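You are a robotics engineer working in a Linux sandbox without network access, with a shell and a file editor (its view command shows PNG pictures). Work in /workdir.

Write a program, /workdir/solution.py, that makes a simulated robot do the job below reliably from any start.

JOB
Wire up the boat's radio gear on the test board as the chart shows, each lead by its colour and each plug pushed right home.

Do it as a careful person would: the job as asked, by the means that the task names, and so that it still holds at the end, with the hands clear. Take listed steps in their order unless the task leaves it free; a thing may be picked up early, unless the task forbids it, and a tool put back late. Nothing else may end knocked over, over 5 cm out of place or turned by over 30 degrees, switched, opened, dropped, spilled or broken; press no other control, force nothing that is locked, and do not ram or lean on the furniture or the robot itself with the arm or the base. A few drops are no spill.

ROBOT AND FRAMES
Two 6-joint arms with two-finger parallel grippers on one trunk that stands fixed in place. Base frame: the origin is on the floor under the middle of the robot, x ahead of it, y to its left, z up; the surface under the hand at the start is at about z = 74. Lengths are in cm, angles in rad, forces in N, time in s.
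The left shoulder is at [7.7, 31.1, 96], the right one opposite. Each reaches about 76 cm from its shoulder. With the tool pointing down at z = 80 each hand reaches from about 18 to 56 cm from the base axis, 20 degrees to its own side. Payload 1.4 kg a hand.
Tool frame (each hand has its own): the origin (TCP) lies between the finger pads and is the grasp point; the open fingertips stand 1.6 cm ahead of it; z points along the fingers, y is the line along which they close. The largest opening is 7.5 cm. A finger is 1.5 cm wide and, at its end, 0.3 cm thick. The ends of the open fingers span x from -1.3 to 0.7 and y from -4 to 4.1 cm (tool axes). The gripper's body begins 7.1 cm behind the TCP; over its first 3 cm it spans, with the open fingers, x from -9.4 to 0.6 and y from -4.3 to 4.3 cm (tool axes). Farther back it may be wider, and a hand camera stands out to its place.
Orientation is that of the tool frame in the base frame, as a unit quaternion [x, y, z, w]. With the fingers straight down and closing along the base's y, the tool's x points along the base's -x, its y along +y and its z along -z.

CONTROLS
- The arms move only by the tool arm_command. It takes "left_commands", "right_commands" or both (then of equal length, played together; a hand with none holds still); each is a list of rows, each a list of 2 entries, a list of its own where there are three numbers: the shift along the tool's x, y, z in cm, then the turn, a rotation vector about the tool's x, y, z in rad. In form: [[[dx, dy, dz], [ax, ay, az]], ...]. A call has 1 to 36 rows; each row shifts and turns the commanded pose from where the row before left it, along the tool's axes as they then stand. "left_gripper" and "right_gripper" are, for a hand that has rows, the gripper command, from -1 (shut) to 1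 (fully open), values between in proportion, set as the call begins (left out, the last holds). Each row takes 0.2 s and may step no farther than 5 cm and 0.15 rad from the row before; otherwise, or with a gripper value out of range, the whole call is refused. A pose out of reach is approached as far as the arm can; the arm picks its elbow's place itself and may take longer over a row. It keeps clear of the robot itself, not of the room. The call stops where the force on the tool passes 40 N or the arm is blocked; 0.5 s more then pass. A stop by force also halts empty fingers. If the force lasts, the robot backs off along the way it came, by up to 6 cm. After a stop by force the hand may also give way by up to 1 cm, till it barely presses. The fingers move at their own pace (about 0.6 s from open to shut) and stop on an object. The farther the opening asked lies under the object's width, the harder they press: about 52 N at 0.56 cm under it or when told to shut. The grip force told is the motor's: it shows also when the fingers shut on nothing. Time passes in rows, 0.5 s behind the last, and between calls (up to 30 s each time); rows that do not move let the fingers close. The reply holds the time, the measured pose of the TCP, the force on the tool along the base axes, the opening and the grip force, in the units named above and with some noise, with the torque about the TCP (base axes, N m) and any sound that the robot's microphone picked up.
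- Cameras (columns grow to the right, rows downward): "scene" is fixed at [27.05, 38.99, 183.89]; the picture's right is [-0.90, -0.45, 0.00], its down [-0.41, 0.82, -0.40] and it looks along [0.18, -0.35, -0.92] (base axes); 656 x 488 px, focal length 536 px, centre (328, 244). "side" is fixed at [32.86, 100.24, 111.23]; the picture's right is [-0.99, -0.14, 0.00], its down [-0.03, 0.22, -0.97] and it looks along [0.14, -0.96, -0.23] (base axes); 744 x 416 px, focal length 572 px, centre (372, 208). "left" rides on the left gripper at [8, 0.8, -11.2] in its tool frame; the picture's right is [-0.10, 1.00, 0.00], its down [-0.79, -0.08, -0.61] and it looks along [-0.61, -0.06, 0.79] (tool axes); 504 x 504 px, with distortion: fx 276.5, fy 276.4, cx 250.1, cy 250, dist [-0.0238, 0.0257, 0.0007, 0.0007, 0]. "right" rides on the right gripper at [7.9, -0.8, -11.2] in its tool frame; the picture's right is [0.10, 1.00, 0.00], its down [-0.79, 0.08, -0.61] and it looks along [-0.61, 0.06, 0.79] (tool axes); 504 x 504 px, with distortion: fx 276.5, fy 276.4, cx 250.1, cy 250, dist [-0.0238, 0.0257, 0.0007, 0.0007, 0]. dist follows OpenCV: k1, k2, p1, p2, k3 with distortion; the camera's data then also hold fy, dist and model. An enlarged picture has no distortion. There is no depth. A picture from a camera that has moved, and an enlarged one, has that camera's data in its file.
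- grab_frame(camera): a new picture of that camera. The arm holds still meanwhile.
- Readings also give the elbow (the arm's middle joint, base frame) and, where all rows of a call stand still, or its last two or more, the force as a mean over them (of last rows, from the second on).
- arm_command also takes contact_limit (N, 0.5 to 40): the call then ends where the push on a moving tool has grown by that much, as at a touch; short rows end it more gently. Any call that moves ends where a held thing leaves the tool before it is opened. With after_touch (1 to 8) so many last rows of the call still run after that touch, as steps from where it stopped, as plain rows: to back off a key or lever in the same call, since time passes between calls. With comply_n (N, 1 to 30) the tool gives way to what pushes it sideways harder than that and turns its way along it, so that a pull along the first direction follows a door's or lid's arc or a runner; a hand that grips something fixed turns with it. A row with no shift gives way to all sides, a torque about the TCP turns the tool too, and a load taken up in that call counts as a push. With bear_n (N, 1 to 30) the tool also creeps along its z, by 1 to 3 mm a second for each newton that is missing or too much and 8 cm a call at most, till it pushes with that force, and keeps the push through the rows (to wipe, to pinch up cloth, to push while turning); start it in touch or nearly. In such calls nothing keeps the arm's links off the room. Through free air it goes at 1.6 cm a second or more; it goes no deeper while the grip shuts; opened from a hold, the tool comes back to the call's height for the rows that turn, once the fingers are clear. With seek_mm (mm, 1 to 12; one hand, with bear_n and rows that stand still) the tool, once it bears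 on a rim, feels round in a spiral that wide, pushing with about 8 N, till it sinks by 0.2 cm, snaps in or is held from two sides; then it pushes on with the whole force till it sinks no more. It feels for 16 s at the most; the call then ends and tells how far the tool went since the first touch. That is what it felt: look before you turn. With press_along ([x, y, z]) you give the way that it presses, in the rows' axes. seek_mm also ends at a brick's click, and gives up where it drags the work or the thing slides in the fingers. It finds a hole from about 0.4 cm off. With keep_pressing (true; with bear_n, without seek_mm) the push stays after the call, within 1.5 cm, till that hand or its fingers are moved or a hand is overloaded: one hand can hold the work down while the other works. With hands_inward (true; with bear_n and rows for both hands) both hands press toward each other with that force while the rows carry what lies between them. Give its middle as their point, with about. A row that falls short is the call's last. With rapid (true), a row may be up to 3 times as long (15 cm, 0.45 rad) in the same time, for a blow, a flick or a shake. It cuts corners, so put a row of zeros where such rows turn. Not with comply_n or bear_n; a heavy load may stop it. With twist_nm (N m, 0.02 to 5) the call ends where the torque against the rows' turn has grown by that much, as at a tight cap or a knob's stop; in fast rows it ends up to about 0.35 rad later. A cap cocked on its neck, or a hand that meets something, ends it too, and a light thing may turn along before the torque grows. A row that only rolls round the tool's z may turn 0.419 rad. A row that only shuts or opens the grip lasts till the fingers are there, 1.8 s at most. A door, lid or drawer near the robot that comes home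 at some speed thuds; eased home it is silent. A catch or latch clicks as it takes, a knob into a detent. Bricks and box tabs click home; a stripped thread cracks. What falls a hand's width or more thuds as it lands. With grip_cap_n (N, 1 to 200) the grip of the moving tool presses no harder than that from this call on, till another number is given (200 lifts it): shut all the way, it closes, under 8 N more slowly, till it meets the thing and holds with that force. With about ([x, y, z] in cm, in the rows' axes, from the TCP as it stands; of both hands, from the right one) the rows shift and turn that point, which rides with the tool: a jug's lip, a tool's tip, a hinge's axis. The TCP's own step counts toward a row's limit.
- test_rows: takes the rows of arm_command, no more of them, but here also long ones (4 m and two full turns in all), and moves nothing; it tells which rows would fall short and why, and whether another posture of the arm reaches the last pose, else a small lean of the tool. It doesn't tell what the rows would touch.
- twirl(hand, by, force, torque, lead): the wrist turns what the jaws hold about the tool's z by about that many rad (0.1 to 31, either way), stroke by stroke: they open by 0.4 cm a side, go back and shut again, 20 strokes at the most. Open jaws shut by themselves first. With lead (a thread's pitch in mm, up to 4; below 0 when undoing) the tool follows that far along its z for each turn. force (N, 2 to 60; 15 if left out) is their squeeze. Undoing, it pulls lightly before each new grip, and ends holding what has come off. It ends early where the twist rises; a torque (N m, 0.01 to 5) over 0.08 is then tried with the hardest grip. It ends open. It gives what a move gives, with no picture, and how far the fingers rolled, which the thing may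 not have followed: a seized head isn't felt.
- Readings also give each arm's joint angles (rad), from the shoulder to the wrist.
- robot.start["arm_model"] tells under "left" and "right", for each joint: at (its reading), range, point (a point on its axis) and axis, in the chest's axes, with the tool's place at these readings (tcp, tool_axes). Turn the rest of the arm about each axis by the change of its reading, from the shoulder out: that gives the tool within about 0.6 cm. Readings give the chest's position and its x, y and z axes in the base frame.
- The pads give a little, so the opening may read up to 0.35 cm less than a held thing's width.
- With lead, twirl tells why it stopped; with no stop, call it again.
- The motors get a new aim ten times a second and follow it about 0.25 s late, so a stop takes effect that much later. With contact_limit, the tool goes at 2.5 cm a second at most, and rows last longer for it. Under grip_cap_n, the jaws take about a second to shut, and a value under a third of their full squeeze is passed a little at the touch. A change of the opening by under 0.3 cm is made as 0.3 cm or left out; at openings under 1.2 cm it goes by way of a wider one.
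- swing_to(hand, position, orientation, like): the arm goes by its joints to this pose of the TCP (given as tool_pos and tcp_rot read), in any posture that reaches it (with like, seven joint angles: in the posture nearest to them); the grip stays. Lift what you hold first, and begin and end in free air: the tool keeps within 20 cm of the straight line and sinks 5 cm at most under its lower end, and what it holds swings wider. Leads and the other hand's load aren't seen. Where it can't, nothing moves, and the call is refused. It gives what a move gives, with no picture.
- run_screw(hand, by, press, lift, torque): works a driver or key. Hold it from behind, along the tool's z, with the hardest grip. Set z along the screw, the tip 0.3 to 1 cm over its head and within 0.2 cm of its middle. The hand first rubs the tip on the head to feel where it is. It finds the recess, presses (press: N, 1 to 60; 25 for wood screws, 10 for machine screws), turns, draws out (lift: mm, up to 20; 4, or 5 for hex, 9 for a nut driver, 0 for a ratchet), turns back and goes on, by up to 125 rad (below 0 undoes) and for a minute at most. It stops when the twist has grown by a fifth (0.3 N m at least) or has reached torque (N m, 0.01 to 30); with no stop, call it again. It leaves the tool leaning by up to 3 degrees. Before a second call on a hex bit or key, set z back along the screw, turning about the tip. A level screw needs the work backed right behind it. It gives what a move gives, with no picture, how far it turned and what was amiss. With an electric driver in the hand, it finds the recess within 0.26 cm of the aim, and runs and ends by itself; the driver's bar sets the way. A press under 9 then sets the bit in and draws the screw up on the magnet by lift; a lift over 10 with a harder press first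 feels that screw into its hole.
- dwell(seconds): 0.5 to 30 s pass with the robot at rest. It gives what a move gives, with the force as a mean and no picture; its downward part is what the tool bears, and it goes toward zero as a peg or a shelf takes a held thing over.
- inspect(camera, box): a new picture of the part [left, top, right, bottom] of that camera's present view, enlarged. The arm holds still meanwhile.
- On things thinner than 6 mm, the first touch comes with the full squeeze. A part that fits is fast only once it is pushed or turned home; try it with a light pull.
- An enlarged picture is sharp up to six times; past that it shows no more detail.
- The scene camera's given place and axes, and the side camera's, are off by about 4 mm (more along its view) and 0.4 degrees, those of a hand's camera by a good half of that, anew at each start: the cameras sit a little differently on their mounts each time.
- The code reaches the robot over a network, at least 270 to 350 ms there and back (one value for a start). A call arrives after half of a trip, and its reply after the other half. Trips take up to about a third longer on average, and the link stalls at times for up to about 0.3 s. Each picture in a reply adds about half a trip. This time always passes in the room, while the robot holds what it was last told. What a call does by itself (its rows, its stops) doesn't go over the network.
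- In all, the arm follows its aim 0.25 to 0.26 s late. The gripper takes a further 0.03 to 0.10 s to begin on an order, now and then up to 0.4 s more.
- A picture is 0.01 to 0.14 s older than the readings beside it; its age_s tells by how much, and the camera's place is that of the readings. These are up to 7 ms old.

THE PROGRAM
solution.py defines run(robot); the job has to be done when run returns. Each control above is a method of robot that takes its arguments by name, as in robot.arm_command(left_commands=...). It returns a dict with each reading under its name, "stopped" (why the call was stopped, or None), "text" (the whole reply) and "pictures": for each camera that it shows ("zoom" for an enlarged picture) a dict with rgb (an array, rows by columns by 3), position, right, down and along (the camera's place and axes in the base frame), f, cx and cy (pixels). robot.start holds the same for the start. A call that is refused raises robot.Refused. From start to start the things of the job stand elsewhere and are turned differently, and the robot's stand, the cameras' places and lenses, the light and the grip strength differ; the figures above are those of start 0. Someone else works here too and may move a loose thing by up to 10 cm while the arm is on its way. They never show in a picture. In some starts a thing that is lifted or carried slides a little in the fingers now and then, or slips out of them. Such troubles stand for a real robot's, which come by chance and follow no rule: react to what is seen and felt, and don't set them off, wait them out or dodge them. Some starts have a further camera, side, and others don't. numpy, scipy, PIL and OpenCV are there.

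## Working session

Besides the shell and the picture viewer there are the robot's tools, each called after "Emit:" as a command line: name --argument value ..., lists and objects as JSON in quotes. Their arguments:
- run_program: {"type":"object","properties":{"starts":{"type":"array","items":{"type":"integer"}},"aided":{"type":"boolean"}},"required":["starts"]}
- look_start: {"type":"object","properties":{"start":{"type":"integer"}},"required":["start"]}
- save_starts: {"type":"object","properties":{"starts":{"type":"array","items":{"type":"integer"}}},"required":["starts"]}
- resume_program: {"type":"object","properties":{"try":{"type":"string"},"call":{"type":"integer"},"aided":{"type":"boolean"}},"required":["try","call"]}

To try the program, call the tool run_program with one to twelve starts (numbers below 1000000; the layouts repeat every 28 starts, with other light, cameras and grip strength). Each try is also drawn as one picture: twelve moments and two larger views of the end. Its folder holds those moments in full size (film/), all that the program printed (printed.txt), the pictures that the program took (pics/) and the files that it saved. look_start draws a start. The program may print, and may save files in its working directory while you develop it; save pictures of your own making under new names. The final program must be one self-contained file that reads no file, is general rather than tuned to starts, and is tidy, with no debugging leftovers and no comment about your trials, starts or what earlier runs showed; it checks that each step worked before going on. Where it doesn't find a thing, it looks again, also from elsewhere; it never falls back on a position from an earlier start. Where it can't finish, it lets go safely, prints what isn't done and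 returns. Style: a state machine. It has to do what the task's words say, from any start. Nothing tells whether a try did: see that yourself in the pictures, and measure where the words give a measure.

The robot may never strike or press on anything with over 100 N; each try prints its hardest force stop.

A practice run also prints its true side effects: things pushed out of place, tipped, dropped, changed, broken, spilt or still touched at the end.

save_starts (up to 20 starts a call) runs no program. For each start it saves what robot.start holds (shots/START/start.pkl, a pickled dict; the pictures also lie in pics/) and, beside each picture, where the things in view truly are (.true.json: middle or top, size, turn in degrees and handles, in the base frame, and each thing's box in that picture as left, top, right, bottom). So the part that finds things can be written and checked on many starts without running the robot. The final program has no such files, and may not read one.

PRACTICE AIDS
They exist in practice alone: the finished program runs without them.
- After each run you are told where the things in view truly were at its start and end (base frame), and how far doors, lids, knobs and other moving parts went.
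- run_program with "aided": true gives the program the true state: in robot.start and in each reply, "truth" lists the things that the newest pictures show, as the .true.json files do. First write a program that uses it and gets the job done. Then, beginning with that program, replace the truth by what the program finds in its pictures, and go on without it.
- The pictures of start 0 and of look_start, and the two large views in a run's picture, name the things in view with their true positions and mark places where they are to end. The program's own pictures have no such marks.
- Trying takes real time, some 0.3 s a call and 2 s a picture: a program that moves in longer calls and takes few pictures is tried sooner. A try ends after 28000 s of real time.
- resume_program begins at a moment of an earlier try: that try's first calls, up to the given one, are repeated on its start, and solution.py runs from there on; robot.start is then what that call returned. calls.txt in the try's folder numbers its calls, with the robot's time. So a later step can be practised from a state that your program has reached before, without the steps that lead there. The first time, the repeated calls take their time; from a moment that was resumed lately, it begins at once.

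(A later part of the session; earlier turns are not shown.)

```bash
cd /workdir; cat src/d_plan.py
```

```text
# ---------------------------------------------------------------------------- planning
HOVER = 4.5           # the hand looks at a plug from this far above its grip
CARRY_HEIGHT = 9.5
PEEL_HEIGHT = 26.0
DRAW_HEIGHTS = (28.0, 29.5)       # a plug lifted so high draws the other end of its lead
DRAW_REACHES = (20.0, 16.5)       # to so far from the point below it
# For each purpose of laying a plug down: how far its cord may well be left bent, and how much
# it matters that the plug can be plugged from there.
FAIR_BENDS = {'lay': 0.8, 'part': 0.5, 'draw': 1.3}
URGENCIES = {'lay': 6.0, 'part': 0.0, 'draw': 2.5}
# The pitches and rolls, in degrees and the best first, with which the hand takes a plug to put
# it in, a plug to lay it down, or a cord.
PLUGGING_LEANS = (35, 42), (0, 7, -7, 14, -14)
LAYING_LEANS = (20, 10, 35), (0, 7, -7, 14, -14, 21, -21)
CORD_LEANS = (15, 30), (0,)
GATE_GAP = 5.0        # the hand looks at the board with the pin this far from it
RUN_UP_GAP = 2.6      # the pin is lined up in runs from this far before the socket
READY_GAP = 0.7       # to this far


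def lifted(pose, height):
    return frame(UP * height) @ pose


def shortfall(value, wanted):
    return np.maximum(0.0, 1 - value / wanted) ** 2


def hand_spheres(opening):
    """Centres and radii that cover the fingers, the gripper, its camera and the wrist."""
    spheres = [[x, sign * (opening / 2 + thick), z, 0] for z, front, thick in FINGER_SECTIONS
               for x in (front, (front + 0.7) / 2, 0.7) for sign in (1, -1)]
    spheres += [[x, y, -8.2, 1.1] for x in (-8.4, -4.4, -0.4) for y in (-3.4, 0, 3.4)]
    spheres += [[8, y, -11.2, 1.8] for y in (-0.8, 0.8)]
    spheres += [[-4.4, 0, z, 4.5] for z in (-13, -18, -23)]
    return np.array(spheres)


def room_for_hand(survey, pose, opening):
    spheres = hand_spheres(opening)
    return survey.clearance(apply(pose, spheres[:, :3]), spheres[:, 3])


@dataclass
class Grip:
    """A way to take something that lies on the table, the fingers' heels beside it."""
    arm: Arm
    pitch: float
    roll: float = 0.0
    twist: float = 0.0        # of the hand against the plug; the shutting fingers take it out
    backward: bool = False    # the hand heads toward the cord, not toward the pin
    opening: float = 3.2
    cost: float = 0.0

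    def heading(self, yaw):
        return wrap(yaw + np.pi * self.backward)

    def pose(self, centre, yaw, dip=0.0):
        """The hand's pose for a plug with this centre and yaw, whose pin points down by dip."""
        depth = (BODY_RADIUS - 0.8 * abs(np.sin(self.roll))) / np.cos(self.roll)
        behind = 1 - 1.2 * self.pitch if self.backward else 0.7
        return (frame(centre) @ turned(UP * self.heading(yaw)) @ turned(EX * self.roll)
                @ turned(EY * dip * (self.pitch > rad(30) and not self.backward))
                @ hand_pose([-behind, 0, -depth], 0, self.pitch, tool_point=FINGER_HEEL))

    def onto(self, plug):
        return self.pose(plug.centre, plug.yaw + self.twist, plug.dip)

    def adapted(self, plug):
        """This grip, or the nearest twist of it with which the hand gets to the plug."""
        most = rad(55 if plug.remainder else 37)
        for change in sorted(rad(np.arange(-32, 33, 4)), key=abs):
            grip = replace(self, twist=self.twist + change)
            if abs(grip.twist) < most and self.arm.margin(grip.onto(plug)) > 0.02:
                return grip
        raise Setback('the hand cannot turn to the plug')


@dataclass
class Task:
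    """To take a plug or a piece of its cord, and put it into a socket or down on a spot."""
    piece: Plug
    grip: Grip
    cost: float
    socket: float = None
    spot: Plug = None
    summits: tuple = ()           # where it is lifted to on the way, to draw the lead in

    @property
    def goal(self):
        """The hand's pose in which it takes the piece."""
        return self.grip.onto(self.piece)

    def resembles(self, other):
        return (self.grip.arm is other.grip.arm and self.grip.backward == other.grip.backward
                and self.piece.colour == other.piece.colour
                and (self.socket is None) == (other.socket is None)
                and bool(self.piece.remainder) == bool(other.piece.remainder)
                and np.linalg.norm(self.piece.centre - other.piece.centre)
                < (6 if self.piece.remainder else 2.5))


def in_the_way(survey, plug, opening):
    """How much other leads, or the table's edge, are where the fingers come down; infinite
    if they would come down round a seated plug or its cord, or pinch two cords."""
    pose = frame(plug.centre) @ turned(UP * plug.yaw)
    gap = min(look_up(overhead, apply(pose, np.outer([-2, -1, 0, 1], EX))).min() - opening / 2
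              for colour, overhead in survey.overheads.items()
              if colour != plug.colour or plug.centre[2] <= BODY_RADIUS)
    across = apply(pose, [[x, y, 0] for x in np.arange(-1.2, 0.7, 0.2)
                          for y in np.arange(-opening / 2 - 0.4, opening / 2 + 0.5, 0.2)])
    others = look_up(survey.clutter[plug.colour], across)
    if gap < 1.1 or (plug.remainder and others.min() < 0.6):
        return np.inf
    return (12 * np.mean(others < 0) + 2 * np.mean(look_up(survey.room, across) < 0)
            + 8 * shortfall(gap, 2.6))


def grips_for(survey, plug, arm, backward, pitches, rolls):
    """The ways in which this arm can take this plug, the best first."""
    grips = []
    crowding = {opening: in_the_way(survey, plug, opening) for opening in (3.2, 2.4)}
    for pitch, roll, twist in product(pitches, rolls, (0, 12, -12, 24, -24)):
        for opening in (3.2, 2.4)[:1 + (abs(twist) < 20)]:
            grip = Grip(arm, rad(pitch), rad(roll), rad(twist), backward, opening)
            pose = grip.onto(plug)
            margin = arm.margin(pose, lifted(pose, CARRY_HEIGHT))
            if margin < 0.07:
                break
            room = room_for_hand(survey, pose, opening)
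            if room > 0 and np.isfinite(crowding[opening]):
                grip.cost = (abs(pitch - pitches[0]) / 25 + (roll / 12) ** 2 + (twist / 20) ** 2
                             + (3.2 - opening) + 3 * shortfall(margin, 0.3)
                             + 4 * shortfall(room, 1.5) + crowding[opening])
                grips.append(grip)
    return sorted(grips, key=lambda grip: grip.cost)


def socket_point(socket):
    return np.array([0, socket, SOCKET_HEIGHT])


def holding_pose(survey, arm, socket):
    """Where the shut fingers of this arm best press the board down while the other hand
    pushes at this socket: on a module's flat top, as upright as the arm's length allows."""
    shoulder = apply(inverse(arm.rig.board), [6, 30 * SIDES[arm.side], 96])
    options = []
    for box in BOARD_BOXES[1:]:
        for x, y, pitch in product((1.8, 2.8), np.linspace(box[1] + 2.2, box[4] - 2.2, 4),
                                   range(20, 66, 5)):
            apart = (y - socket) * SIDES[arm.side]
            spot = np.array([x, y, box[5]])
            pose = hand_pose(spot, np.arctan2(*(spot - shoulder)[1::-1]), rad(pitch),
                             tool_point=FINGER_HEEL)
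            if apart > 14 and arm.margin(pose, lifted(pose, 9)) > 0.12:
                room = room_for_hand(survey, lifted(pose, 1.2), 0)
                cost = abs(apart - 19) / 8 + pitch / 20 - x + 5 * shortfall(room, 1)
                options.append((cost, pose))
    return min(options, key=lambda option: option[0])[1] if options else None


def plugging_cost(survey, arm, pitch, socket):
    """How awkward it is for this arm to push a plug into this socket; infinite if it cannot."""
    seat = Grip(arm, pitch).pose(socket_point(socket) - EX * BODY_LENGTH / 2, 0)
    pushing = arm.solve(seat) + arm.push(seat, FINGER_HEEL, 24 * EX)
    margin = min(arm.margin(seat, frame([-GATE_GAP - 2, 0, 6]) @ seat), joint_margin(pushing) + 0.1)
    if margin < 0.1 or holding_pose(survey, arm.rig.other(arm), socket) is None:
        return np.inf
    return 3 * shortfall(margin, 0.3) + 2 * (arm.solve(seat)[4] - np.pi / 2) ** 2


def route(grip, start, spot, summits=()):
    """The hand's poses on the way from where it took a piece to above a spot. From the summit
    of a draw it stays high at first, so that the cord stays taut and pushes nothing back."""
    def pose(centre, heading, pitch):
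        return (grip.pose(centre, heading + np.pi * grip.backward)
                @ turned(EY * (grip.pitch - pitch)))

    first, last = grip.heading(start.yaw + grip.twist), grip.heading(spot.yaw)
    origin = start.centre + UP * CARRY_HEIGHT - min(start.remainder, 4) * direction(start.yaw)
    goal, pitch, delay = spot.centre + UP * 6, grip.pitch, 1
    if len(summits) > 1:
        origin[1] = summits[0][1]
    poses = [pose(origin, first, pitch)] + [pose(point, 0, rad(42)) for point in summits[:-1]]
    if summits:
        origin = summits[-1]
        first, pitch, delay = (last, pitch, 1) if start.remainder else (0.0, rad(36), 3)
    else:
        origin[0] = min(origin[0], -6)
    for share in np.linspace(0, 1, 9):
        late = share ** delay
        poses.append(pose(origin + (goal - origin) * [late, share, late],
                          first + share * (last - first), pitch + late * (grip.pitch - pitch)))
    return poses


class Lead:
    """What can be done next with one lead."""

    def __init__(self, survey, rig, colour):
        self.survey, self.rig, self.colour, self.length = survey, rig, colour, CORD_LENGTH[colour]
        self.free = [socket for socket in CHART[colour] if socket not in survey.seated]
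        self.seated = [seated_plug(colour, socket) for socket in CHART[colour]
                       if socket in survey.seated]
        self.plugs = [plug for plug in survey.plugs if plug.colour == colour]
        self.clutter = survey.clutter[colour]
        self.socket_costs = {(arm, pitch, socket): plugging_cost(survey, arm, rad(pitch), socket)
                             for arm, pitch, socket
                             in product(rig.arms, PLUGGING_LEANS[0], self.free)}

    def mate(self, plug):
        """The plug at the other end of the cord, if it shows."""
        return next((other for other in self.seated + self.plugs
                     if np.linalg.norm(other.centre - plug.centre) > 2.7), None)

    def far_end(self, plug):
        """The plug at the other end of the cord; if it does not show, where the cord heads."""
        if self.mate(plug):
            return self.mate(plug)
        cord = self.survey.trace_cord(plug, self.length)
        onward = unit(cord[-1] - [plug.centre, *cord][-min(4, len(cord) + 1)]) * [1, 1, 0]
        return Plug(self.colour, cord[-1] + (0.8 * (self.length - len(cord)) + 2.25) * onward,
                    np.arctan2(onward[1], onward[0]))

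    def runs_back(self, plug):
        """Whether this plug's cord runs past the board to a plug that is out of reach."""
        return (not self.seated and not plug.remainder and self.far_end(plug).centre[0]
                > max(7 if self.mate(plug) else 4, plug.centre[0] + 12))

    def drawing(self, plug, arm):
        """Where to lift a plug to, to draw the other end of its lead forward: first beside the
        board, which peels the cord out if the board stands on it, then near the table's edge;
        higher where the lane is too narrow for the hand to get at a plug beside the board."""
        passing = min(self.survey.trace_cord(plug, self.length), key=lambda point: abs(point[0]))[1]
        room = np.minimum(self.survey.room, self.survey.overhead - 2)
        options = []
        for y, x in product(np.sign(passing) * np.arange(27, 38, 0.5), range(-24, -18)):
            lane = look_up(room, np.c_[np.arange(-14, 5), np.full(19, y)]).min()
            height = DRAW_HEIGHTS[int(lane < 6.5)]
            summits = np.array([-3, y, PEEL_HEIGHT]), np.array([x, y, height])
            margin = arm.margin(*[hand_pose(point + UP, 0, rad(pitch))
                                  for point, pitch in zip(summits, (42, 36))])
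            overhang = max(0, 0.5 - self.survey.inland(summits[1])) * (x < -21)
            options.append((5 * shortfall(lane, 11) + ((y - passing) / 12) ** 2 + x / 5 + overhang
                            + 30 * shortfall(margin, 0.15), summits))
        return min(options, key=lambda option: option[0])[1]

    def hoisting(self, piece):
        """Where to lift a piece from the middle of a seated plug's cord to, to haul in its end."""
        if self.seated and piece.remainder > (12 if self.plugs else 0):
            held = self.length + 2.25 - piece.remainder
            way = direction(0, rad(np.interp(held, (8, 14), (110, 78))))
            return (self.seated[0].tail + min(0.9 * held, piece.remainder) * way,)
        return ()

    def trouble(self, places):
        """How hard it would be to get at plugs that lie at these places."""
        survey = self.survey
        low, tall, _ = [look_up(distance, places).clip(0) for _, distance in survey.obstacles]
        return (8 * shortfall(look_up(survey.room, places).clip(0), 4.5)
                + 5 * shortfall(low, 6) + 8 * shortfall(tall, 6)
                + 8 * shortfall(look_up(survey.overhead, places), 7)
                + 8 * shortfall(survey.inland(places), 6) + (places[..., 0] + 2).clip(0) / 3)

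    def straying(self, places, socket):
        """How much plugs at these places would be pushed about by their cord, over the table's
        edge or under seated plugs, or would lie under it, when their mate goes into this socket."""
        slack = self.length - np.linalg.norm(places - socket_point(socket), axis=-1)
        beside = np.hypot((places[..., 0] + 9).clip(None, 0), places[..., 1] - socket)
        return (np.clip(slack / 8, 0, 1.5) * (0.8 + 5 * shortfall(self.survey.inland(places), 11))
                + 12 * shortfall(look_up(self.survey.overhead, places), np.maximum(1, slack - 8))
                + 8 * shortfall(beside, 7))

    def propping(self, places, axes):
        """How much plugs that lie so would be tipped by their cord riding over a raised loop."""
        props = (4.5, self.survey.loops[self.colour]), (7, self.survey.overhead)
        return np.max([(most - behind / 4)
                       * shortfall(look_up(distances, places - behind * axes).clip(0), 1.5)
                       for most, distances in props for behind in np.arange(2, 12, 0.8)], 0)

    def plugging_tasks(self, plug):
        """The ways to take a plug as it lies and put it into a free socket."""
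        mate = self.far_end(plug)
        awkward = self.propping(plug.centre, direction(plug.yaw)) / 2
        if not self.seated:
            awkward += min(self.trouble(mate.centre) + 3 * (not self.mate(plug)), 12)
        for arm in self.rig.arms:
            grips = grips_for(self.survey, plug, arm, False, *PLUGGING_LEANS)
            for pitch, socket in product(PLUGGING_LEANS[0], self.free):
                grip = next((grip for grip in grips if grip.pitch == rad(pitch)), None)
                if grip and np.isfinite(self.socket_costs[arm, pitch, socket]):
                    cost = awkward + grip.cost + self.socket_costs[arm, pitch, socket]
                    if not self.seated:
                        cost += self.straying(mate.centre, socket)
                    yield Task(plug, grip, cost, socket)

    def open_places(self):
        """Places where a plug would lie in the open, and how crowded each is."""
        places = map_points(BODY_RADIUS)[::7, ::7].reshape(-1, 3)
        room = look_up(self.survey.room, places)
        crowding = (8 * shortfall(room, 6) + 8 * shortfall(look_up(self.clutter, places), 3.5)
                    + 24 * shortfall(look_up(self.survey.overhead, places), 6)
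                    + 2.5 * self.covering(places, places))
        kept = (places[:, 0] < -5) & (places[:, 1] < 35) & (room > 3) & (crowding < 6)
        return places[kept], crowding[kept]

    def retaking_cost(self, spot):
        """How awkward it would be to plug from this spot."""
        costs = [np.inf]
        for arm in self.rig.arms:
            pose = Grip(arm, rad(35)).onto(spot)
            margin = arm.margin(pose)
            if margin > 0.07:
                costs.append(3 * shortfall(margin, 0.45)
                             + 4 * shortfall(room_for_hand(self.survey, pose, 3.2), 2.5)
                             + min(self.socket_costs[arm, 35, socket] for socket in self.free))
        return min(costs)

    def covering(self, starts, ends):
        """How much straight cords between these points would lie over other leads' plugs."""
        chords, costs = ends - starts, 0.0
        for plug in self.survey.plugs:
            if plug.colour != self.colour:
                shares = (chords * (plug.centre - starts)).sum(-1) / (1e-9 + (chords ** 2).sum(-1))
                nearest = starts + shares.clip(0, 1)[..., None] * chords
                costs = costs + 4 * shortfall(np.linalg.norm(nearest - plug.centre, axis=-1), 4.5)
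        return costs

    def spot_costs(self, held, grip, mate, purpose):
        """For plugs that lie at open places (columns) and point in all directions (rows):
        the spots for the held piece, and how far each is from what is wanted: in the open,
        with the cord not in a heap, and with a loose mate drawn or pushed to a good place;
        and how much the other end would stray if this one, or else the mate, is plugged first."""
        places, crowding = self.open_places()
        yaws = rad(np.arange(-180, 180, 12))[:, None]
        turns = grip.heading(yaws) - grip.heading(held.yaw)
        axes = np.stack([np.cos(yaws), np.sin(yaws), 0 * yaws], -1)
        spots = places - 0.8 * held.remainder * axes
        costs = (crowding + 0.1 * turns ** 2 + 99 * (look_up(self.survey.room, spots) < 2)
                 + 2 * shortfall(look_up(self.clutter, places + 2 * axes).clip(0), 1.5)
                 + 2 * shortfall(look_up(self.survey.room, places - 7 * axes).clip(0), 2)
                 + 1.5 * held.remainder * shortfall(self.survey.inland(places), 14)
                 + 8 * shortfall(np.linalg.norm((places - mate.centre)[:, :2], axis=1), 9)
                 + self.propping(places, axes))
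        chords, chord = (spots - 2.25 * axes - mate.tail) * [1, 1, 0], (held.tail - mate.tail)[:2]
        leaving = wrap(np.arctan2(chords[..., 1], chords[..., 0]) - mate.yaw - np.pi)
        before = wrap(np.arctan2(chord[1], chord[0]) - mate.yaw - np.pi)
        curl = before + wrap(held.yaw - before - mate.yaw - np.pi)
        arriving = curl + turns - leaving
        bends = abs(np.array([leaving * bool(self.seated),
                              wrap(arriving) if self.hoisting(held) else arriving]))
        length = self.length - held.remainder
        slack = (length - np.linalg.norm(chords, axis=-1)
                 - 4.5 * (bends - np.sin(bends.clip(0, np.pi))).sum(0))
        costs += (bends[1] / FAIR_BENDS[purpose]) ** 2
        strays = np.zeros((2, *costs.shape))
        if self.seated:
            costs += ((slack - 4) / 9) ** 2 + 99 * (slack < 2) + self.covering(mate.tail, places)
            return spots, yaws, costs, strays
        pushed = (np.clip(slack - 2 * max(0, length - np.linalg.norm(chord)), 0, 10)
                  * np.interp(bends[1], (0.3, 1.0), (1, 0.35)))
        landings = mate.centre - unit(chords) * np.minimum(slack, pushed)[..., None]
        costs += self.trouble(landings) + self.covering(landings, places) / 2
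        if purpose == 'part':
            return spots, yaws, costs + abs(landings[..., 1] - max(self.free) + 3) / 1.2, strays
        costs += 8 * shortfall(look_up(self.survey.overhead, (landings + mate.centre) / 2), 6)
        costs += (slack / 9) ** 2 + (pushed / 5) ** 2 + self.covering(landings, places) / 2
        for stray, end in zip(strays, (landings, places)):
            stray += np.min([self.straying(end, socket) for socket in self.free], 0)
        return spots, yaws, costs, strays

    def laying_task(self, piece, grip, mate, summits=(), purpose='lay'):
        """The best way to lay a piece, taken with this grip, so that its plug is easy to take."""
        held = replace(piece, yaw=piece.yaw + grip.twist)
        if purpose == 'draw':
            reach = np.interp(summits[1][2], DRAW_HEIGHTS, DRAW_REACHES)
            mate = Plug(self.colour, summits[1] * [1, 1, 0] + EX * reach, 0)
            held = Plug(self.colour, mate.centre - EX * (self.length + 4.5), np.pi)
        spots, yaws, costs, strays = self.spot_costs(held, grip, mate, purpose)
        costs, strays, best = costs + strays.min(0), strays - strays.min(0), None
        for index in np.argsort(costs, None)[:6000]:
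            turn, place = np.unravel_index(index, costs.shape)
            spot, cost = Plug(self.colour, spots[turn, place], yaws[turn, 0]), costs[turn, place]
            if cost > (best.cost - grip.cost if best else 40):
                break
            pose = grip.pose(spot.centre, spot.yaw)
            if grip.arm.margin(pose) > 0.08:
                ahead = 0.8 * piece.remainder * direction(spot.yaw)
                plug = replace(spot, centre=spot.centre + ahead)
                firsts = strays[:, turn, place] + [self.retaking_cost(plug), URGENCIES[purpose]]
                cost += (grip.cost + firsts.min()
                         + 4 * shortfall(room_for_hand(self.survey, pose, 3.2), 2))
                if (cost < (best.cost if best else np.inf)
                        and grip.arm.margin(*route(grip, piece, spot, summits)) > 0.03):
                    best = Task(piece, grip, cost, spot=spot, summits=summits)
        return best

    def laying_tasks(self, piece, mate, purpose='lay'):
        """The ways to take a piece from either end and lay it out anew."""
        drawing = self.runs_back(piece)
        purpose = 'draw' if drawing else purpose
        leans = CORD_LEANS if piece.remainder else LAYING_LEANS
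        for backward, arm in product((True,) if drawing else (False, True), self.rig.arms):
            grips = grips_for(self.survey, piece, arm, backward, *leans)
            summits = self.drawing(piece, arm) if drawing and grips else self.hoisting(piece)
            task = grips and self.laying_task(piece, grips[0], mate, summits, purpose)
            if task:
                task.cost += piece.remainder / 2
                yield task

    def cord_pieces(self):
        """Pieces of cord by which a loose plug can be moved, each with the lead's other plug."""
        for plug in self.plugs:
            cord, mate = self.survey.trace_cord(plug, 15), self.far_end(plug)
            for index in range(2, len(cord) - 2, 2):
                yield self.piece_of(cord[::-1], len(cord) - 1 - index, index + 2.25), mate
        for plug in self.seated + (self.plugs if len(self.plugs) < len(self.free) else []):
            cord = self.survey.trace_cord(plug, self.length)
            for index in range(len(cord) - 1, 6 if self.seated else 11, -2):
                yield self.piece_of(cord, index, self.length - index + 2.25), plug

    def piece_of(self, cord, index, remainder):
        along = cord[min(index + 2, len(cord) - 1)] - cord[index - 2]
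        return Plug(self.colour, np.r_[cord[index, :2], max(BODY_RADIUS, cord[index, 2])],
                    np.arctan2(along[1], along[0]), remainder=remainder)

    def parting_task(self):
        """How to draw the lead to the right until all of it lies before its own sockets;
        None if it does."""
        if self.seated or not self.plugs:
            return None
        piece = min(self.plugs, key=lambda plug: plug.centre[1])
        mate = self.far_end(piece)
        if mate.centre[1] < max(self.free) + 2.5:
            return None
        tasks = [task for task in self.laying_tasks(piece, mate, 'part')
                 if np.linalg.norm(task.spot.centre - mate.centre) > self.length + 6.5]
        return min(tasks, key=lambda task: task.cost, default=None)

    def next_task(self, fair_cost, tried):
        """Plugging if it costs no more than is fair; else laying a plug out anew; else moving
        it by its cord. What has been tried before costs more."""
        stages = [
            (task for plug in self.plugs for task in self.plugging_tasks(plug)),
            (task for plug in self.plugs for task in self.laying_tasks(plug, self.far_end(plug))),
            (task for piece, mate in self.cord_pieces() for task in self.laying_tasks(piece, mate))]
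        best = None
        for stage, least in zip(stages, (0, fair_cost, fair_cost + 2)):
            if best and best.cost <= least:
                break
            for task in stage:
                repeats = sum(task.resembles(other) for other in tried)
                task.cost = least + task.cost / (3 if least else 1) + 2 * repeats ** 2
                if repeats < 3 and (best is None or task.cost < best.cost):
                    best = task
        return best
```

```bash
cd /workdir; cat src/e_job.py
```

```text
# ---------------------------------------------------------------------------- the job
LOOKOUTS = [(-21, 24, 27), (-21, 15, 29), (-17, 31, 29), (-24, 9, 30)]      # of the left hand
MOST_ROUNDS = 45
FAIR_COST = 4.0       # a plug that is more awkward to take than this is laid out anew first
PLUG_WIDTHS = (0.85, 1.3)         # what the opening reads with a plug alone in the fingers
CORD_WIDTHS = (-np.inf, 0.45)     # and with a cord
PUSH_FORCES = (15, 18, 21, 24, 27)
HOLD_FORCE = 22
PUSH_ROWS = np.arange(33)         # one push: both forces rise and fall within a single call
PUSH_RAMP = np.interp(PUSH_ROWS, (0, 4, 11, 25, 32), (0, 0.2, 1, 1, 0))[:, None]
HOLD_RAMP = np.interp(PUSH_ROWS, (0, 7, 26, 32), (0, 1, 1, 0))[:, None]
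MOST_STRAIN = 18.0    # how far the steadying hand may be aimed beyond the board's top
MOST_TOWING_LAG = 3.5     # a hand that trails its aim by more than this is held back by the lead
MOST_PEELING_LAG = 11.0
SLACK_LAG = 2.5
AIM_OFFSETS = [(0, 0.25), (0, 0.5), (0.25, 0.35), (-0.25, 0.35), (0, 0)]   # y and z


class Job:
    """The state machine. Each state is a method that returns the next state:

    look_over -> choose -> hover -> descend -> take -> lay_down -> look_over, or
    take -> carry -> sight_board -> steady_board -> approach -> line_up -> push_home -> let_go
    -> look_over. A setback in any state leads to recover, and choose leads at last to finish.
    """

    def __init__(self, robot):
        self.rig = Rig(robot)
        self.seated = {}          # socket: colour of the plug that is home in it
        self.survey = None
        self.task = None
        self.carrying = False
        self.hold = None          # the held plug's frame in the hand's
        self.holding = None       # the pose of the hand that steadies the board
        self.firmness = 1.0       # the share of its full press that this hand can give
        self.socket = None        # where the socket was last sighted
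        self.lag = 0.0
        self.misses = 0           # of the held plug
        self.stumbles = 0         # since the last look over the table
        self.blind_looks = 0      # that showed nothing to do, in a row
        self.rounds = 0
        self.partings = 0
        self.origin = None        # where what the hand holds was taken from
        self.tried = []           # all tasks so far
        self.efforts = dict.fromkeys(CHART, 0)    # tasks since a lead's last plug went home

    def run(self, state=None):
        state = state or self.look_over
        while state:
            dev_state(self, state)  # dev
            try:
                state = state()
            except Setback as setback:
                print(f'{state.__name__}: {setback}')
                self.stumbles += 1
                state = (None if state == self.finish else
                         self.recover if self.stumbles < 6 else self.finish)
        self.report()

    def report(self):
        missing = [f'{colour} ({sum(socket not in self.seated for socket in sockets)} not home)'
                   for colour, sockets in CHART.items() if not set(sockets) <= set(self.seated)]
        print('Not done: ' + ', '.join(missing) if missing else 'All eight plugs are home.')

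    @property
    def arm(self):
        return self.task.grip.arm

    @property
    def helper(self):
        return self.rig.other(self.arm)

    # ------------------------------------------------------------------------ looking
    def park(self, arm):
        sign, board = SIDES[arm.side], self.rig.board
        aside = sign * max(34, 35 + sign * board[1, 3])
        arm.swing(inverse(board) @ hand_pose([28, aside, 101], 0, rad(15)))

    def view_of_board(self, arm):
        view = arm.look()
        expected = view.tool
        share = fit_board(view, expected, 1) if self.survey else 0
        if share < 0.65:
            view.tool = expected
            search_board(view, 16, 0.35)
            share = fit_board(view, view.tool, 3)
        dev('view', arm.side, share)  # dev
        if share < 0.55:
            raise Setback('the board does not show')
        return view

    def look_over(self):
        """Looks at the board and the table with both hands."""
        rig = self.rig
        x, y, z = LOOKOUTS[(self.blind_looks + max(0, self.stumbles - 1)) % len(LOOKOUTS)]
        for arm in sorted(rig.arms, key=lambda arm: SIDES[arm.side] * arm.pose[1, 3]):
            arm.swing(hand_pose([x, y * SIDES[arm.side], z], 0, rad(15)))
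            arm.opening = 0
        rig.play({arm: [arm.aim] * 4 for arm in rig.arms})
        views = [self.view_of_board(arm) for arm in rig.arms]

        def misfit(place):
            skews = [inverse(arm.reading) @ on_table(*place) @ view.tool
                     for arm, view in zip(rig.arms, views)]
            return np.concatenate([np.r_[(apply(skew, SKEW_PIVOT) - SKEW_PIVOT) / 0.5,
                                         rotation_of(skew) / 0.05] for skew in skews])

        rig.board = on_table(*best_fit(misfit, [*rig.board[:2, 3], 0]))
        for arm, view in zip(rig.arms, views):
            arm.believe(view.tool)
        rig.walls.append(find_wall(views[1], rig.board))
        rig.wall = np.median(rig.walls)
        self.survey = Survey(views, self.seated, rig.board, rig.wall)
        self.seated, self.stumbles, self.task = dict(self.survey.seated), 0, None
        dev_survey(self)  # dev
        return self.choose

    def choose(self):
        """Picks the next task, lead by lead; a lead that gives trouble waits for the others.
        The long yellow lead is drawn aside first, so that it and the blue one do not get
        under each other's loops; blue goes before green if it lies where green is laid out."""
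        self.rounds += 1
        if len(self.seated) == 2 * len(CHART) or self.rounds > MOST_ROUNDS:
            return self.finish
        if self.partings < 3:
            self.task = Lead(self.survey, self.rig, 'yellow').parting_task()
            if self.task:
                dev_task(self.task)  # dev
                self.partings += 1
                return self.hover
        order = ['green', 'blue', 'yellow', 'red']
        if any(plug.colour == 'blue' and plug.centre[1] > 3 for plug in self.survey.plugs):
            order[:2] = 'blue', 'green'
        for colour in sorted(order, key=lambda colour: self.efforts[colour] // 4):
            if not set(CHART[colour]) <= set(self.seated):
                self.task = Lead(self.survey, self.rig, colour).next_task(
                    FAIR_COST + 1.5 * self.efforts[colour], self.tried)
                if self.task:
                    dev_task(self.task)  # dev
                    self.tried.append(self.task)
                    self.efforts[colour] += 1
                    self.blind_looks = 0
                    return self.hover
        self.blind_looks += 1
        return self.look_over if self.blind_looks < 2 * len(LOOKOUTS) else self.finish

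    # ------------------------------------------------------------------------ taking
    def find_below(self):
        """Where the piece lies that the hand hovers over; its height may be misjudged too."""
        piece = self.task.piece
        view = self.arm.look([piece.centre + UP * 0.8], 6)
        if piece.remainder:
            found = find_cord(view, piece)
            if found:
                return found
            raise Setback(f'the {piece.colour} cord is not where it was')
        offsets, fits = np.arange(-3, 3.1, 0.2), []
        for height in (0, 1.2, -1.2, 2.4):
            places = piece.centre + np.array([[x, y, height] for x in offsets for y in offsets])
            for found in find_plugs(view, piece.colour, places)[:2]:
                state, share = fit_plug(view, piece.colour, np.r_[found.centre, found.yaw, 0],
                                        np.array([1, 1, 0.5, 0.3, 0.05]))
                if abs(wrap(state[3] - piece.yaw)) < 0.7:
                    fits.append((share, state))
            if fits and max(share for share, _ in fits) > 0.7:
                break
        share, state = max(fits, key=lambda fit: fit[0], default=(0, None))
        dev('hover', share, share and state[:3] - piece.centre, share and np.degrees([wrap(state[3] - piece.yaw), state[4]]))  # dev
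        if share < 0.35:
            raise Setback(f'the {piece.colour} plug is not where it was')
        dip = np.clip(-1.3 * (state[4] + 0.04), 0, 0.5)
        return Plug(piece.colour, state[:3], state[3], dip=dip)

    def hover(self):
        """Brings the open hand over the piece, and finds it anew from there."""
        arm, task = self.arm, self.task
        self.park(self.helper)
        goal = task.goal
        arm.swing(lifted(goal, 16))
        arm.opening = task.grip.opening
        arm.move(lifted(goal, HOVER + 2))
        self.lag = arm.lag_at(lifted(goal, HOVER + 2))
        arm.move(lifted(goal, HOVER), step=1, lag=self.lag)
        task.piece = self.find_below()
        task.grip = task.grip.adapted(task.piece)
        return self.descend

    def descend(self):
        """Settles the fingers just above the piece, then lowers them till they feel the table."""
        arm, goal = self.arm, self.task.goal
        for run in range(4):
            arm.move(lifted(goal, HOVER), lifted(goal, 1.8), step=1, lag=self.lag)
            self.lag = self.lag + arm.lag_at(lifted(goal, 1.8))
            error = np.linalg.norm((arm.pose - lifted(goal, 1.8))[:3, 3])
            dev('above', arm.pose[:3, 3] - lifted(goal, 1.8)[:3, 3])  # dev
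            if error < 0.3 + 0.05 * run:
                break
        if error > 1:
            raise Setback('the hand does not get to the plug')
        aim, firm = goal, 6 if self.task.piece.remainder else 3
        for depth in (0.7, 1.3, 1.9, 2.5):
            dab = [lifted(aim, height - depth) for height in (0, 0, 0.4)]
            arm.move(*dab, step=0.5, lag=self.lag)
            dev('down', arm.pose[:3, 3] - goal[:3, 3], self.rig.reply[arm.side + '_contact_force'])  # dev
            error = (arm.pose - goal)[:3, 3]
            if arm.support > (firm if error[2] > 0.35 - depth else 8):
                break
            aim = frame(error * [-0.6, -0.6, 0]) @ aim
        return self.take

    def take(self):
        """Shuts the fingers, lifts a little, and checks what they hold."""
        arm, piece, grip, goal = self.arm, self.task.piece, self.task.grip, self.task.goal
        try:
            arm.set_opening(0)
        except Stop:
            arm.set_opening(0)
        dev('shut', arm.pose[:3, 3] - goal[:3, 3], arm.width)  # dev
        least, most = CORD_WIDTHS if piece.remainder else PLUG_WIDTHS
        if arm.width < most:
            self.carrying = True
            self.origin = replace(piece, yaw=piece.yaw + grip.twist)
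            arm.move(lifted(goal, 4), step=1.5, lag=self.lag)
        if not least < arm.width < most:
            raise Setback(f'the fingers have not got it alone (opening {arm.width} cm)')
        if piece.remainder and not self.holds_cord():
            raise Setback('the cord does not show between the fingers')
        if self.task.spot:
            return self.lay_down
        self.hold = inverse(grip.pose(np.zeros(3), 0))
        if not self.check_hold():
            raise Setback('the plug does not show between the fingers')
        return self.carry

    def holds_cord(self):
        """The pads give by about as much as a cord is thick, so only a picture tells."""
        return shows_held_cord(self.arm.look([self.arm.pose[:3, 3]], 4), self.task.piece.colour)

    @property
    def held_ends(self):
        """Where the two ends of the held plug are."""
        return apply(self.arm.pose @ self.hold, [-1.6 * EX, 2.2 * EX])

    def check_hold(self, view=None):
        """Measures how the plug sits in the fingers, and whether it can be plugged so.
        False if the picture does not tell."""
        arm, grip = self.arm, self.task.grip
        if not PLUG_WIDTHS[0] < arm.width < PLUG_WIDTHS[1]:
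            raise Setback(f'the fingers do not hold the plug alone (opening {arm.width} cm)')
        view = view or arm.look(self.held_ends, 1.2)
        pose, view.tool = view.tool, grip.pose(np.zeros(3), 0)
        last = view.tool @ self.hold
        start = np.r_[last[:3, 3], np.arctan2(last[1, 0], last[0, 0]), np.arcsin(last[2, 0])]
        state, share = fit_plug(view, self.task.piece.colour, np.zeros(5),
                                np.array([0.6, 0.15, 0.2, 0.08, 0.15]), start, held=True)
        dev('hold', state[:3], np.degrees(state[3:]), share, arm.width)  # dev
        hold, view.tool = inverse(view.tool) @ plug_frame(state), pose
        if share < 0.35:
            return False
        if not (2.5 * max(0, state[4] - 0.05) - 0.72 < state[0] < 1.0 and -0.22 < state[4] < 0.33):
            raise Setback('the plug sits badly in the fingers')
        self.hold = hold
        return True

    def lay_down(self):
        """Carries what the hand holds to its spot, and lets go of it on the table."""
        arm, task = self.arm, self.task
        poses = route(task.grip, task.piece, task.spot, task.summits)
        if len(task.summits) > 1:
            arm.tow(poses[:2], MOST_PEELING_LAG)
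            arm.tow([frame([3, 0, 12]) @ poses[1]], MOST_PEELING_LAG, least_lag=SLACK_LAG)
            poses = poses[2:]
        arm.tow(poses, MOST_TOWING_LAG)
        goal, lag = task.grip.pose(task.spot.centre, task.spot.yaw), arm.lag_at(poses[-1])
        arm.move(lifted(goal, 1.5), lifted(goal, -0.8), step=(1.5, 0.5), lag=lag)
        dev('laid', arm.pose[:3, 3] - goal[:3, 3], arm.width, self.rig.reply[arm.side + '_contact_force'])  # dev
        if np.linalg.norm((arm.pose - goal)[:3, 3]) > 4:
            raise Setback('the hand does not get to the spot')
        arm.set_opening(2.8)
        self.carrying = False
        arm.move(lifted(goal, 3), lifted(goal, 15), step=(1, 3), lag=lag, rest=0)
        return self.look_over

    # ------------------------------------------------------------------------ plugging
    @property
    def pin(self):
        """The tip of the held plug's pin, in the hand's frame."""
        return apply(self.hold, EX * (BODY_LENGTH / 2 + PIN_LENGTH[self.task.piece.colour]))

    def facing(self, point):
        """The hand's pose that has the pin's tip at a point and square to the board."""
        upright = hand_pose(np.zeros(3), 0, self.task.grip.pitch)
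        axis = upright[:3, :3] @ self.hold[:3, 0]
        return frame(point) @ turned(np.cross(axis, EX)) @ upright @ frame(-self.pin)

    def carry(self):
        """Lifts the plug over the other leads to before its socket."""
        arm = self.arm
        gate = self.facing([-GATE_GAP, self.task.socket, CARRY_HEIGHT])
        high = lifted(arm.pose, CARRY_HEIGHT - apply(arm.pose, self.pin)[2])
        arm.move(high, frame(EX * min(0, -8 - high[0, 3])) @ high, gate, rest=3)
        return self.sight_board

    def sight_board(self):
        """Measures anew, in this posture, where the hand is before the board."""
        view = self.arm.look()
        share = refit_board(view, 0.5)
        dev('gate', share, view.tool[:3, 3] - self.arm.pose[:3, 3], np.degrees(rotation_of(view.tool @ inverse(self.arm.pose))))  # dev
        if share < 0.35:
            raise Setback('the board is not where it was')
        self.arm.believe(view.tool)
        self.check_hold()
        return self.steady_board

    def steady_board(self):
        """Sets the other hand's shut fingers on the board."""
        helper = self.helper
        self.holding = holding_pose(self.survey, helper, self.task.socket)
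        helper.swing(lifted(self.holding, 11))
        helper.move(lifted(self.holding, 4), step=2)
        helper.move(lifted(self.holding, -0.7), step=1, lag=helper.lag_at(lifted(self.holding, 4)))
        dev('holder', apply(helper.pose, FINGER_HEEL) - apply(self.holding, FINGER_HEEL), apply(self.holding, FINGER_HEEL))  # dev
        self.socket, self.lag = socket_point(self.task.socket), 0.0
        self.misses, self.firmness = 0, 1.0
        return self.approach

    def pin_offset(self):
        return apply(self.arm.pose, self.pin) - self.socket

    def sight_socket(self, span):
        """Measures the plug in the fingers and the socket's ring in one picture."""
        points = [*self.held_ends, self.socket - UP * span, self.socket + UP * span]
        view = self.arm.look(points, 1.2 + span / 2)
        self.check_hold(view)
        guess = search_ring(view, self.socket, span) if span else self.socket
        centre, share = fit_ring(view, guess)
        dev('ring', centre - socket_point(self.task.socket), share)  # dev
        if share > 0.27:
            self.socket = centre
        return share

    def approach(self):
        """Brings the pin before its socket, so that the ring shows between the fingers."""
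        rise = (self.task.grip.pose(np.zeros(3), 0) @ self.hold)[2, 0]
        aside = [-RUN_UP_GAP, 0.3 * self.arm.camera_mount[1, 3], 3 * min(0, rise) - 0.1]
        for span, least in ((0.9, 0.5), (0.9, 0.45), (1.4, 0.4), (0.9, 0.3)):
            goal = self.facing(self.socket + aside)
            self.arm.move(frame(-EX * 1.5) @ goal, goal, step=(1.5, 0.5), lag=self.lag)
            self.lag = self.lag + self.arm.lag_at(goal)
            dev('first', self.pin_offset())  # dev
            if self.sight_socket(span) > least:
                return self.line_up
        raise Setback('the socket does not show')

    @property
    def target(self):
        return self.socket + np.r_[0, AIM_OFFSETS[self.misses]]

    def line_up(self):
        """Runs the pin up to the socket, again and again, until it comes to rest before it."""
        arm, sighted = self.arm, False
        for run in range(10):
            goal = self.facing(self.target - EX * READY_GAP)
            start = frame(EX * (READY_GAP - RUN_UP_GAP)) @ goal
            arm.move(start, goal, step=(0.7, 0.3), lag=self.lag)
            self.lag = self.lag + arm.lag_at(goal) * (0.9 if run < 2 else 0.6)
            if not sighted and np.linalg.norm((apply(arm.pose, self.pin) - self.target)[1:]) < 0.3:
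                self.sight_socket(0)
                sighted = True
            error = apply(arm.pose, self.pin) - self.target
            dev('run', error)  # dev
            if sighted and np.linalg.norm(error[1:]) < 0.12 + 0.003 * run ** 2 + 0.005 * run:
                return self.push_home
        raise Setback('the pin does not come to rest before its socket')

    def bearing(self):
        """What to add to the steadying hand's aim so that it bears on the board."""
        helper, heading = self.helper, unit(self.holding[:3, 2] * [1, 1, 0])
        force = HOLD_FORCE * (-UP - 0.2 * heading - 0.1 * EX)
        press = helper.push(self.holding, FINGER_HEEL, force)
        for share in np.linspace(1, 0.4, 13):
            aim = tool_pose(helper.side, helper.aim + share * press)
            if (np.linalg.norm((aim - helper.reading)[:3, 3]) < MOST_STRAIN
                    and helper.room_before_stand(aim) > 0.5):
                break
        return share * press

    def rocking(self, tip):
        """What to add to the aim, row by row, to rock the hand about the pin's tip, mostly
        nose up, so that the pin does not jam as the soft wrist gives."""
        goal = self.facing(tip)
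        turns = [rad([0, -3 - 3.5 * np.sin(phase), 2 * np.cos(phase)])
                 for phase in (PUSH_ROWS - 8) * np.pi / 4]
        aims = [self.arm.solve(frame(tip) @ turned(turn) @ frame(-tip) @ goal) for turn in turns]
        return np.array(aims) - self.arm.solve(goal)

    def push_home(self):
        """Pushes, harder each time, while the other hand bears on the board, till it snaps."""
        arm, helper, colour = self.arm, self.helper, self.task.piece.colour
        tip = self.target + EX * 0.6
        goal, ready = self.facing(tip), self.facing(self.target - EX * READY_GAP)
        arm.move(goal, step=0.25, lag=arm.aim - arm.solve(ready), rest=0)
        inside, steadying, press, rocking = arm.aim, helper.aim, self.bearing(), self.rocking(tip)
        for force in PUSH_FORCES:
            self.rig.heard = ''
            pushes = PUSH_RAMP * (rocking + arm.push(goal, self.pin, (EX - 0.1 * UP) * force))
            presses = HOLD_RAMP * press * self.firmness
            try:
                self.rig.play({arm: list(inside + pushes), helper: list(steadying + presses)})
            except Stop as stop:
                self.rig.play({arm: [inside], helper: [steadying]})
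                if helper.side in str(stop):
                    self.firmness *= 0.8
            dev('push', force, self.pin_offset(), self.rig.heard, apply(helper.pose, FINGER_HEEL) - apply(self.holding, FINGER_HEEL))  # dev
            if 'snap' in self.rig.heard or 'click' in self.rig.heard:
                self.seated[self.task.socket], self.efforts[colour] = colour, 0
                return self.let_go
            depth, *astray = self.pin_offset()
            if apply(helper.pose, FINGER_HEEL)[0] < 0.6:
                raise Setback('the steadying hand has slipped')
            if depth > PIN_LENGTH[colour] + 0.6:
                raise Setback('the board gives way')
            if depth < -0.5:
                sight = self.socket - apply(arm.pose, arm.camera_mount[:3, 3])
                self.socket = self.socket + sight * (depth + 0.2) / sight[0]
            if depth < 0.35 or np.linalg.norm(astray) > 0.8:
                break
        self.misses += 1
        if self.misses == len(AIM_OFFSETS):
            raise Setback(f'the {colour} plug does not go home')
        return self.approach

    def let_go(self):
        """Opens the fingers round the seated plug and lifts both hands off."""
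        arm, pose = self.arm, self.arm.pose
        arm.move(pose, lag=self.lag, rest=0)
        arm.set_opening(2.6)
        self.carrying = False
        arm.move(frame([-0.6, 0, 3]) @ pose, frame([-4, 0, 15]) @ pose, step=(1, 3), lag=self.lag,
                 rest=0)
        self.helper.move(lifted(self.holding, 11), rest=0)
        self.holding = None
        return self.look_over

    # ------------------------------------------------------------------------ setbacks
    def back_off(self, arm, height):
        """Draws a hand back from the board's face, and lifts it."""
        pose = arm.pose
        if -7 < pose[0, 3] < 0.5 and abs(pose[1, 3]) < 27 and pose[2, 3] < SOCKET_HEIGHT + 3:
            pose = frame(EX * (-7 - pose[0, 3])) @ pose
        arm.move(pose, lifted(pose, max(0, height - pose[2, 3])), step=(1, 2.5))

    def recover(self):
        """Brings the hands clear; what a hand still holds is laid down in the open."""
        task = self.task
        self.carrying = (self.carrying and self.stumbles < 4
                         and (self.arm.width > 0.05 or task.piece.remainder and self.holds_cord()))
        if self.carrying:
            self.back_off(self.arm, 6)
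        elif task:
            self.arm.set_opening(2.8)
            self.back_off(self.arm, 16)
        if self.holding is not None:
            self.holding = None
            self.back_off(self.helper, 18)
            self.park(self.helper)
        if not self.carrying:
            return self.look_over
        grip = replace(task.grip, twist=0.0)
        held = self.arm.pose @ inverse(grip.pose(np.zeros(3), 0))
        piece = Plug(task.piece.colour, np.r_[held[:2, 3], BODY_RADIUS],
                     np.arctan2(held[1, 0], held[0, 0]))
        lead = Lead(self.survey, self.rig, piece.colour)
        plan = not task.spot and lead.laying_task(piece, grip, lead.far_end(task.piece))
        spot = plan.spot if plan else piece if task.spot is self.origin else self.origin
        self.task = Task(piece, grip, 0, spot=spot)
        dev_task(self.task)  # dev
        return self.lay_down

    def finish(self):
        """Leaves both hands empty and clear of the board."""
        for arm in self.rig.arms:
            if arm.width > 0.1:
                arm.set_opening(2.8)
            self.back_off(arm, 16)
            self.park(arm)


def run(robot):
    Job(robot).run()
```

```bash
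cd /workdir; cat dev/wrap.py; cat dev/landings.py dev/heights.py dev/sum.sh; ls runs | tail -15; ls runs/047*1* | head -20
```

```text
# ======================= dev only =======================
import pickle as _pk, time as _tm, traceback as _tb
np.set_printoptions(precision=2, suppress=True, linewidth=220)
_LOG = []; _OUT = open('dev.txt', 'w'); _T0 = _tm.time(); _NS = [0]
class _P(_pk.Pickler):
    def persistent_id(s, o): return o.__name__ if isinstance(o, type) and globals().get(o.__name__) is o and o.__module__ == __name__ else None
    def reducer_override(s, o):
        if type(o).__module__ == __name__ and not isinstance(o, type): return object.__new__, (type(o),), o.__dict__
        return NotImplemented
class U(_pk.Unpickler):
    def persistent_load(s, n): return globals()[n]
def dev(*a):
    print(len(_LOG), *[('%.2f' % x if isinstance(x, (float, np.floating)) else x) for x in a], file=_OUT, flush=True)
def dev_state(job, state):
    dev('==', state.__name__, 'real %.0f' % (_tm.time() - _T0), 't', job.rig.reply.get('time_s'))
    if state.__name__ in ('look_over', 'choose', 'line_up'):
        r = job.rig.robot; job.rig.robot = None; sv = job.survey
        if state.__name__ == 'look_over' and sv: job.survey = True
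        if state.__name__ == 'look_over' or DEV_FULL: _P(open('state%d.pkl' % len(_LOG), 'wb')).dump((job, state.__name__))
        job.rig.robot = r; job.survey = sv
def dev_survey(job):
    from PIL import Image
    Image.fromarray(draw_survey(job.survey)).save('map%02d.png' % _NS[0]); _NS[0] += 1
    b = job.rig.board
    dev('board', b[:2, 3], np.degrees(rotation_of(b)[2]), 'skews', *[np.r_[a.skew[:3, 3], np.degrees(rotation_of(a.skew))] for a in job.rig.arms])
    dev('plugs', *['%s(%.1f,%.1f,%.0f|%.2f)' % (p.colour[0], *p.centre[:2], np.degrees(p.yaw), p.score) for p in job.survey.plugs], 'seated', list(job.seated))
def dev_task(t):
    g = t.grip
    dev('TASK', t.piece.colour, t.piece.centre[:2], np.degrees(t.piece.yaw).round(), g.arm.side, np.degrees([g.pitch, g.roll, g.twist]), g.backward, g.opening, 'cost', t.cost, 'socket', t.socket, t.spot and ('spot', t.spot.centre[:2], round(np.degrees(t.spot.yaw))), t.summits and np.round(t.summits).tolist(), t.piece.remainder or None)
def dev_peek(job):
    if not DEV_PEEK: return
    for c in ('scene', 'side'):
        if c in job.rig.robot.start['pictures']:
            r = job.rig.robot.grab_frame(camera=c)
            dev('peek', *['%s%s%.0f' % (t['name'][0], apply(inverse(job.rig.board), t['centre']), t['yaw'] + 90) for t in r.get('truth', []) if t['name'] == job.task.piece.colour + ' plug'])
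class _Robot:
    def __init__(s, r): s.r = r; s.start = r.start; s.Refused = r.Refused
    def __getattr__(s, n):
        def f(**k):
            try: r = getattr(s.r, n)(**k)
            except s.Refused as e: dev('REFUSED', n, e); raise
            _LOG.append((n, k, dict(r)))
            if r.get('stopped'): dev('STOPPED', n, r['stopped'])
            if r.get('heard'): dev('heard', r['heard'])
            return r
        return f
_print = print
def print(*a, **k):
    if 'file' in k or str(a[0])[:8] in ('All eigh', 'Not done'): _print(*a, **k)
    if 'file' not in k: _print(len(_LOG), '!!', *a, file=_OUT, flush=True)
MOST_ROUNDS = min(MOST_ROUNDS, 26)
def run(robot):
    r = _Robot(robot)
    try:
        if DEV_RESUME:
            job, st = U(open(DEV_RESUME, 'rb')).load(); job.rig.robot = r
            for k, v in vars(Job.__new__(Job)).items(): job.__dict__.setdefault(k, v)
            job.run(getattr(job, st))
        else: Job(r).run()
    except Exception: dev(_tb.format_exc()); _print(_tb.format_exc()[-600:])
    dev('END real %.0f' % (_tm.time() - _T0))
    _pk.dump([('start', {}, dict(robot.start))] + _LOG, open('log.pkl', 'wb'))
"""draws: plan against outcome"""
import sys,re,glob,numpy as np
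for d in sorted(sum([glob.glob('/workdir/runs/'+p) for p in sys.argv[1:]],[])):
    T=None
    for l in open(d+'/dev.txt'):
        w=l.split()
        if len(w)<2: continue
        if w[1]=='plugs' and T:
            N=[tuple(map(float,m[1:])) for m in re.findall(r'(\w)\((-?[\d.]+),(-?[\d.]+),(-?\d+)\|',l) if m[0]==T[0]]
            c,sp,yaw,top=T;P=np.array([top[0]+(16.5 if top[2]>29 else 20),top[1]]);ch=sp-P;N.sort(key=lambda p:np.hypot(p[0]-sp[0],p[1]-sp[1]))
            b=(yaw-np.degrees(np.arctan2(ch[1],ch[0]))+180)%360-180
            print(d[-3:],c,'P(%.0f,%.0f) spot(%.0f,%.0f,%.0f) slack %.0f bend %.0f ->'%(*P,*sp,yaw,36.5-np.linalg.norm(ch),b),*['(%.0f,%.0f,%.0f)'%p for p in N],'moved (%.0f,%.0f)'%(N[1][0]-P[0],N[1][1]-P[1]) if len(N)>1 else '');T=None
        if w[1]=='TASK':
            m=re.search(r'spot \[(.*?)\]\), (-?\d+)\) \[\[.*\], \[(.*?)\]\]',l.replace("('spot', array(",'spot '))
            T=m and (w[2][0],np.array(m[1].split(','),float),float(m[2]),np.array(m[3].split(','),float))
        if w[1]=='!!': T=None
import sys,re,glob,numpy as np
rows=[]
for d in sorted(sum([glob.glob('/workdir/runs/'+p) for p in sys.argv[1:]],[])):
    T=None
    for l in open(d+'/dev.txt'):
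        w=l.split()
        if len(w)<2: continue
        if w[1]=='tow' and T: path.append(np.array(l[l.index('[')+1:l.index(']')].split(),float))
        if w[1]=='board': skew=l[l.index('skews'):].strip()
        if w[1]=='plugs' and T:
            N=[tuple(map(float,m[1:])) for m in re.findall(r'(\w)\((-?[\d.]+),(-?[\d.]+),(-?\d+)\|',l) if m[0]==T[0]]
            c,sp,yaw,top,g=T;N.sort(key=lambda p:np.hypot(p[0]-sp[0],p[1]-sp[1]));P=np.array(path)
            rows.append((c,N[1][0] if len(N)>1 else -99,d[-3:],g,'top',top,'maxz',P[:,2].max(),'minx',P[:,0].min(),'spot',sp.round(),yaw,N[1:] ));T=None
        if w[1]=='TASK':
            m=re.search(r'spot \[(.*?)\]\), (-?\d+)\) \[\[.*\], \[(.*?)\]\]',l.replace("('spot', array(",'spot '))
            T=m and (w[2][0],np.array(m[1].split(','),float),float(m[2]),np.array(m[3].split(','),float),re.findall(r'\[(.*?)\]',l)[1].split()[0]);path=[]
        if w[1]=='!!': T=None
for r in sorted(rows,key=lambda r:r[:2]): print(*r)
#!/bin/bash
# sum.sh RUN [pattern] : compact log
grep -E "${2:- (TASK|!!|push|board|END) }" /workdir/runs/$1/dev.txt | sed -E "s/ skews.*//; s/\('spot', array\(/spot /; s/ None//g; s/ False$//; s/  +/ /g; s/\[ /[/g; s/; the commanded.*//; s/arm_command stopped: //" | cut -c1-${W:-150}
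044_start152
045_start137
046_start143
047_start153
047_start154
047_start155
047_start156
047_start159
047_start161
047_start164
047_start167
047_start169
047_start171
047_start172
047_start174
runs/047_start153:
calls.txt
dev.txt
film
film.png
log.pkl
map00.png
map01.png
map02.png
map03.png
map04.png
map05.png
map06.png
map07.png
map08.png
map09.png
map10.png
map11.png
map12.png
map13.png
```

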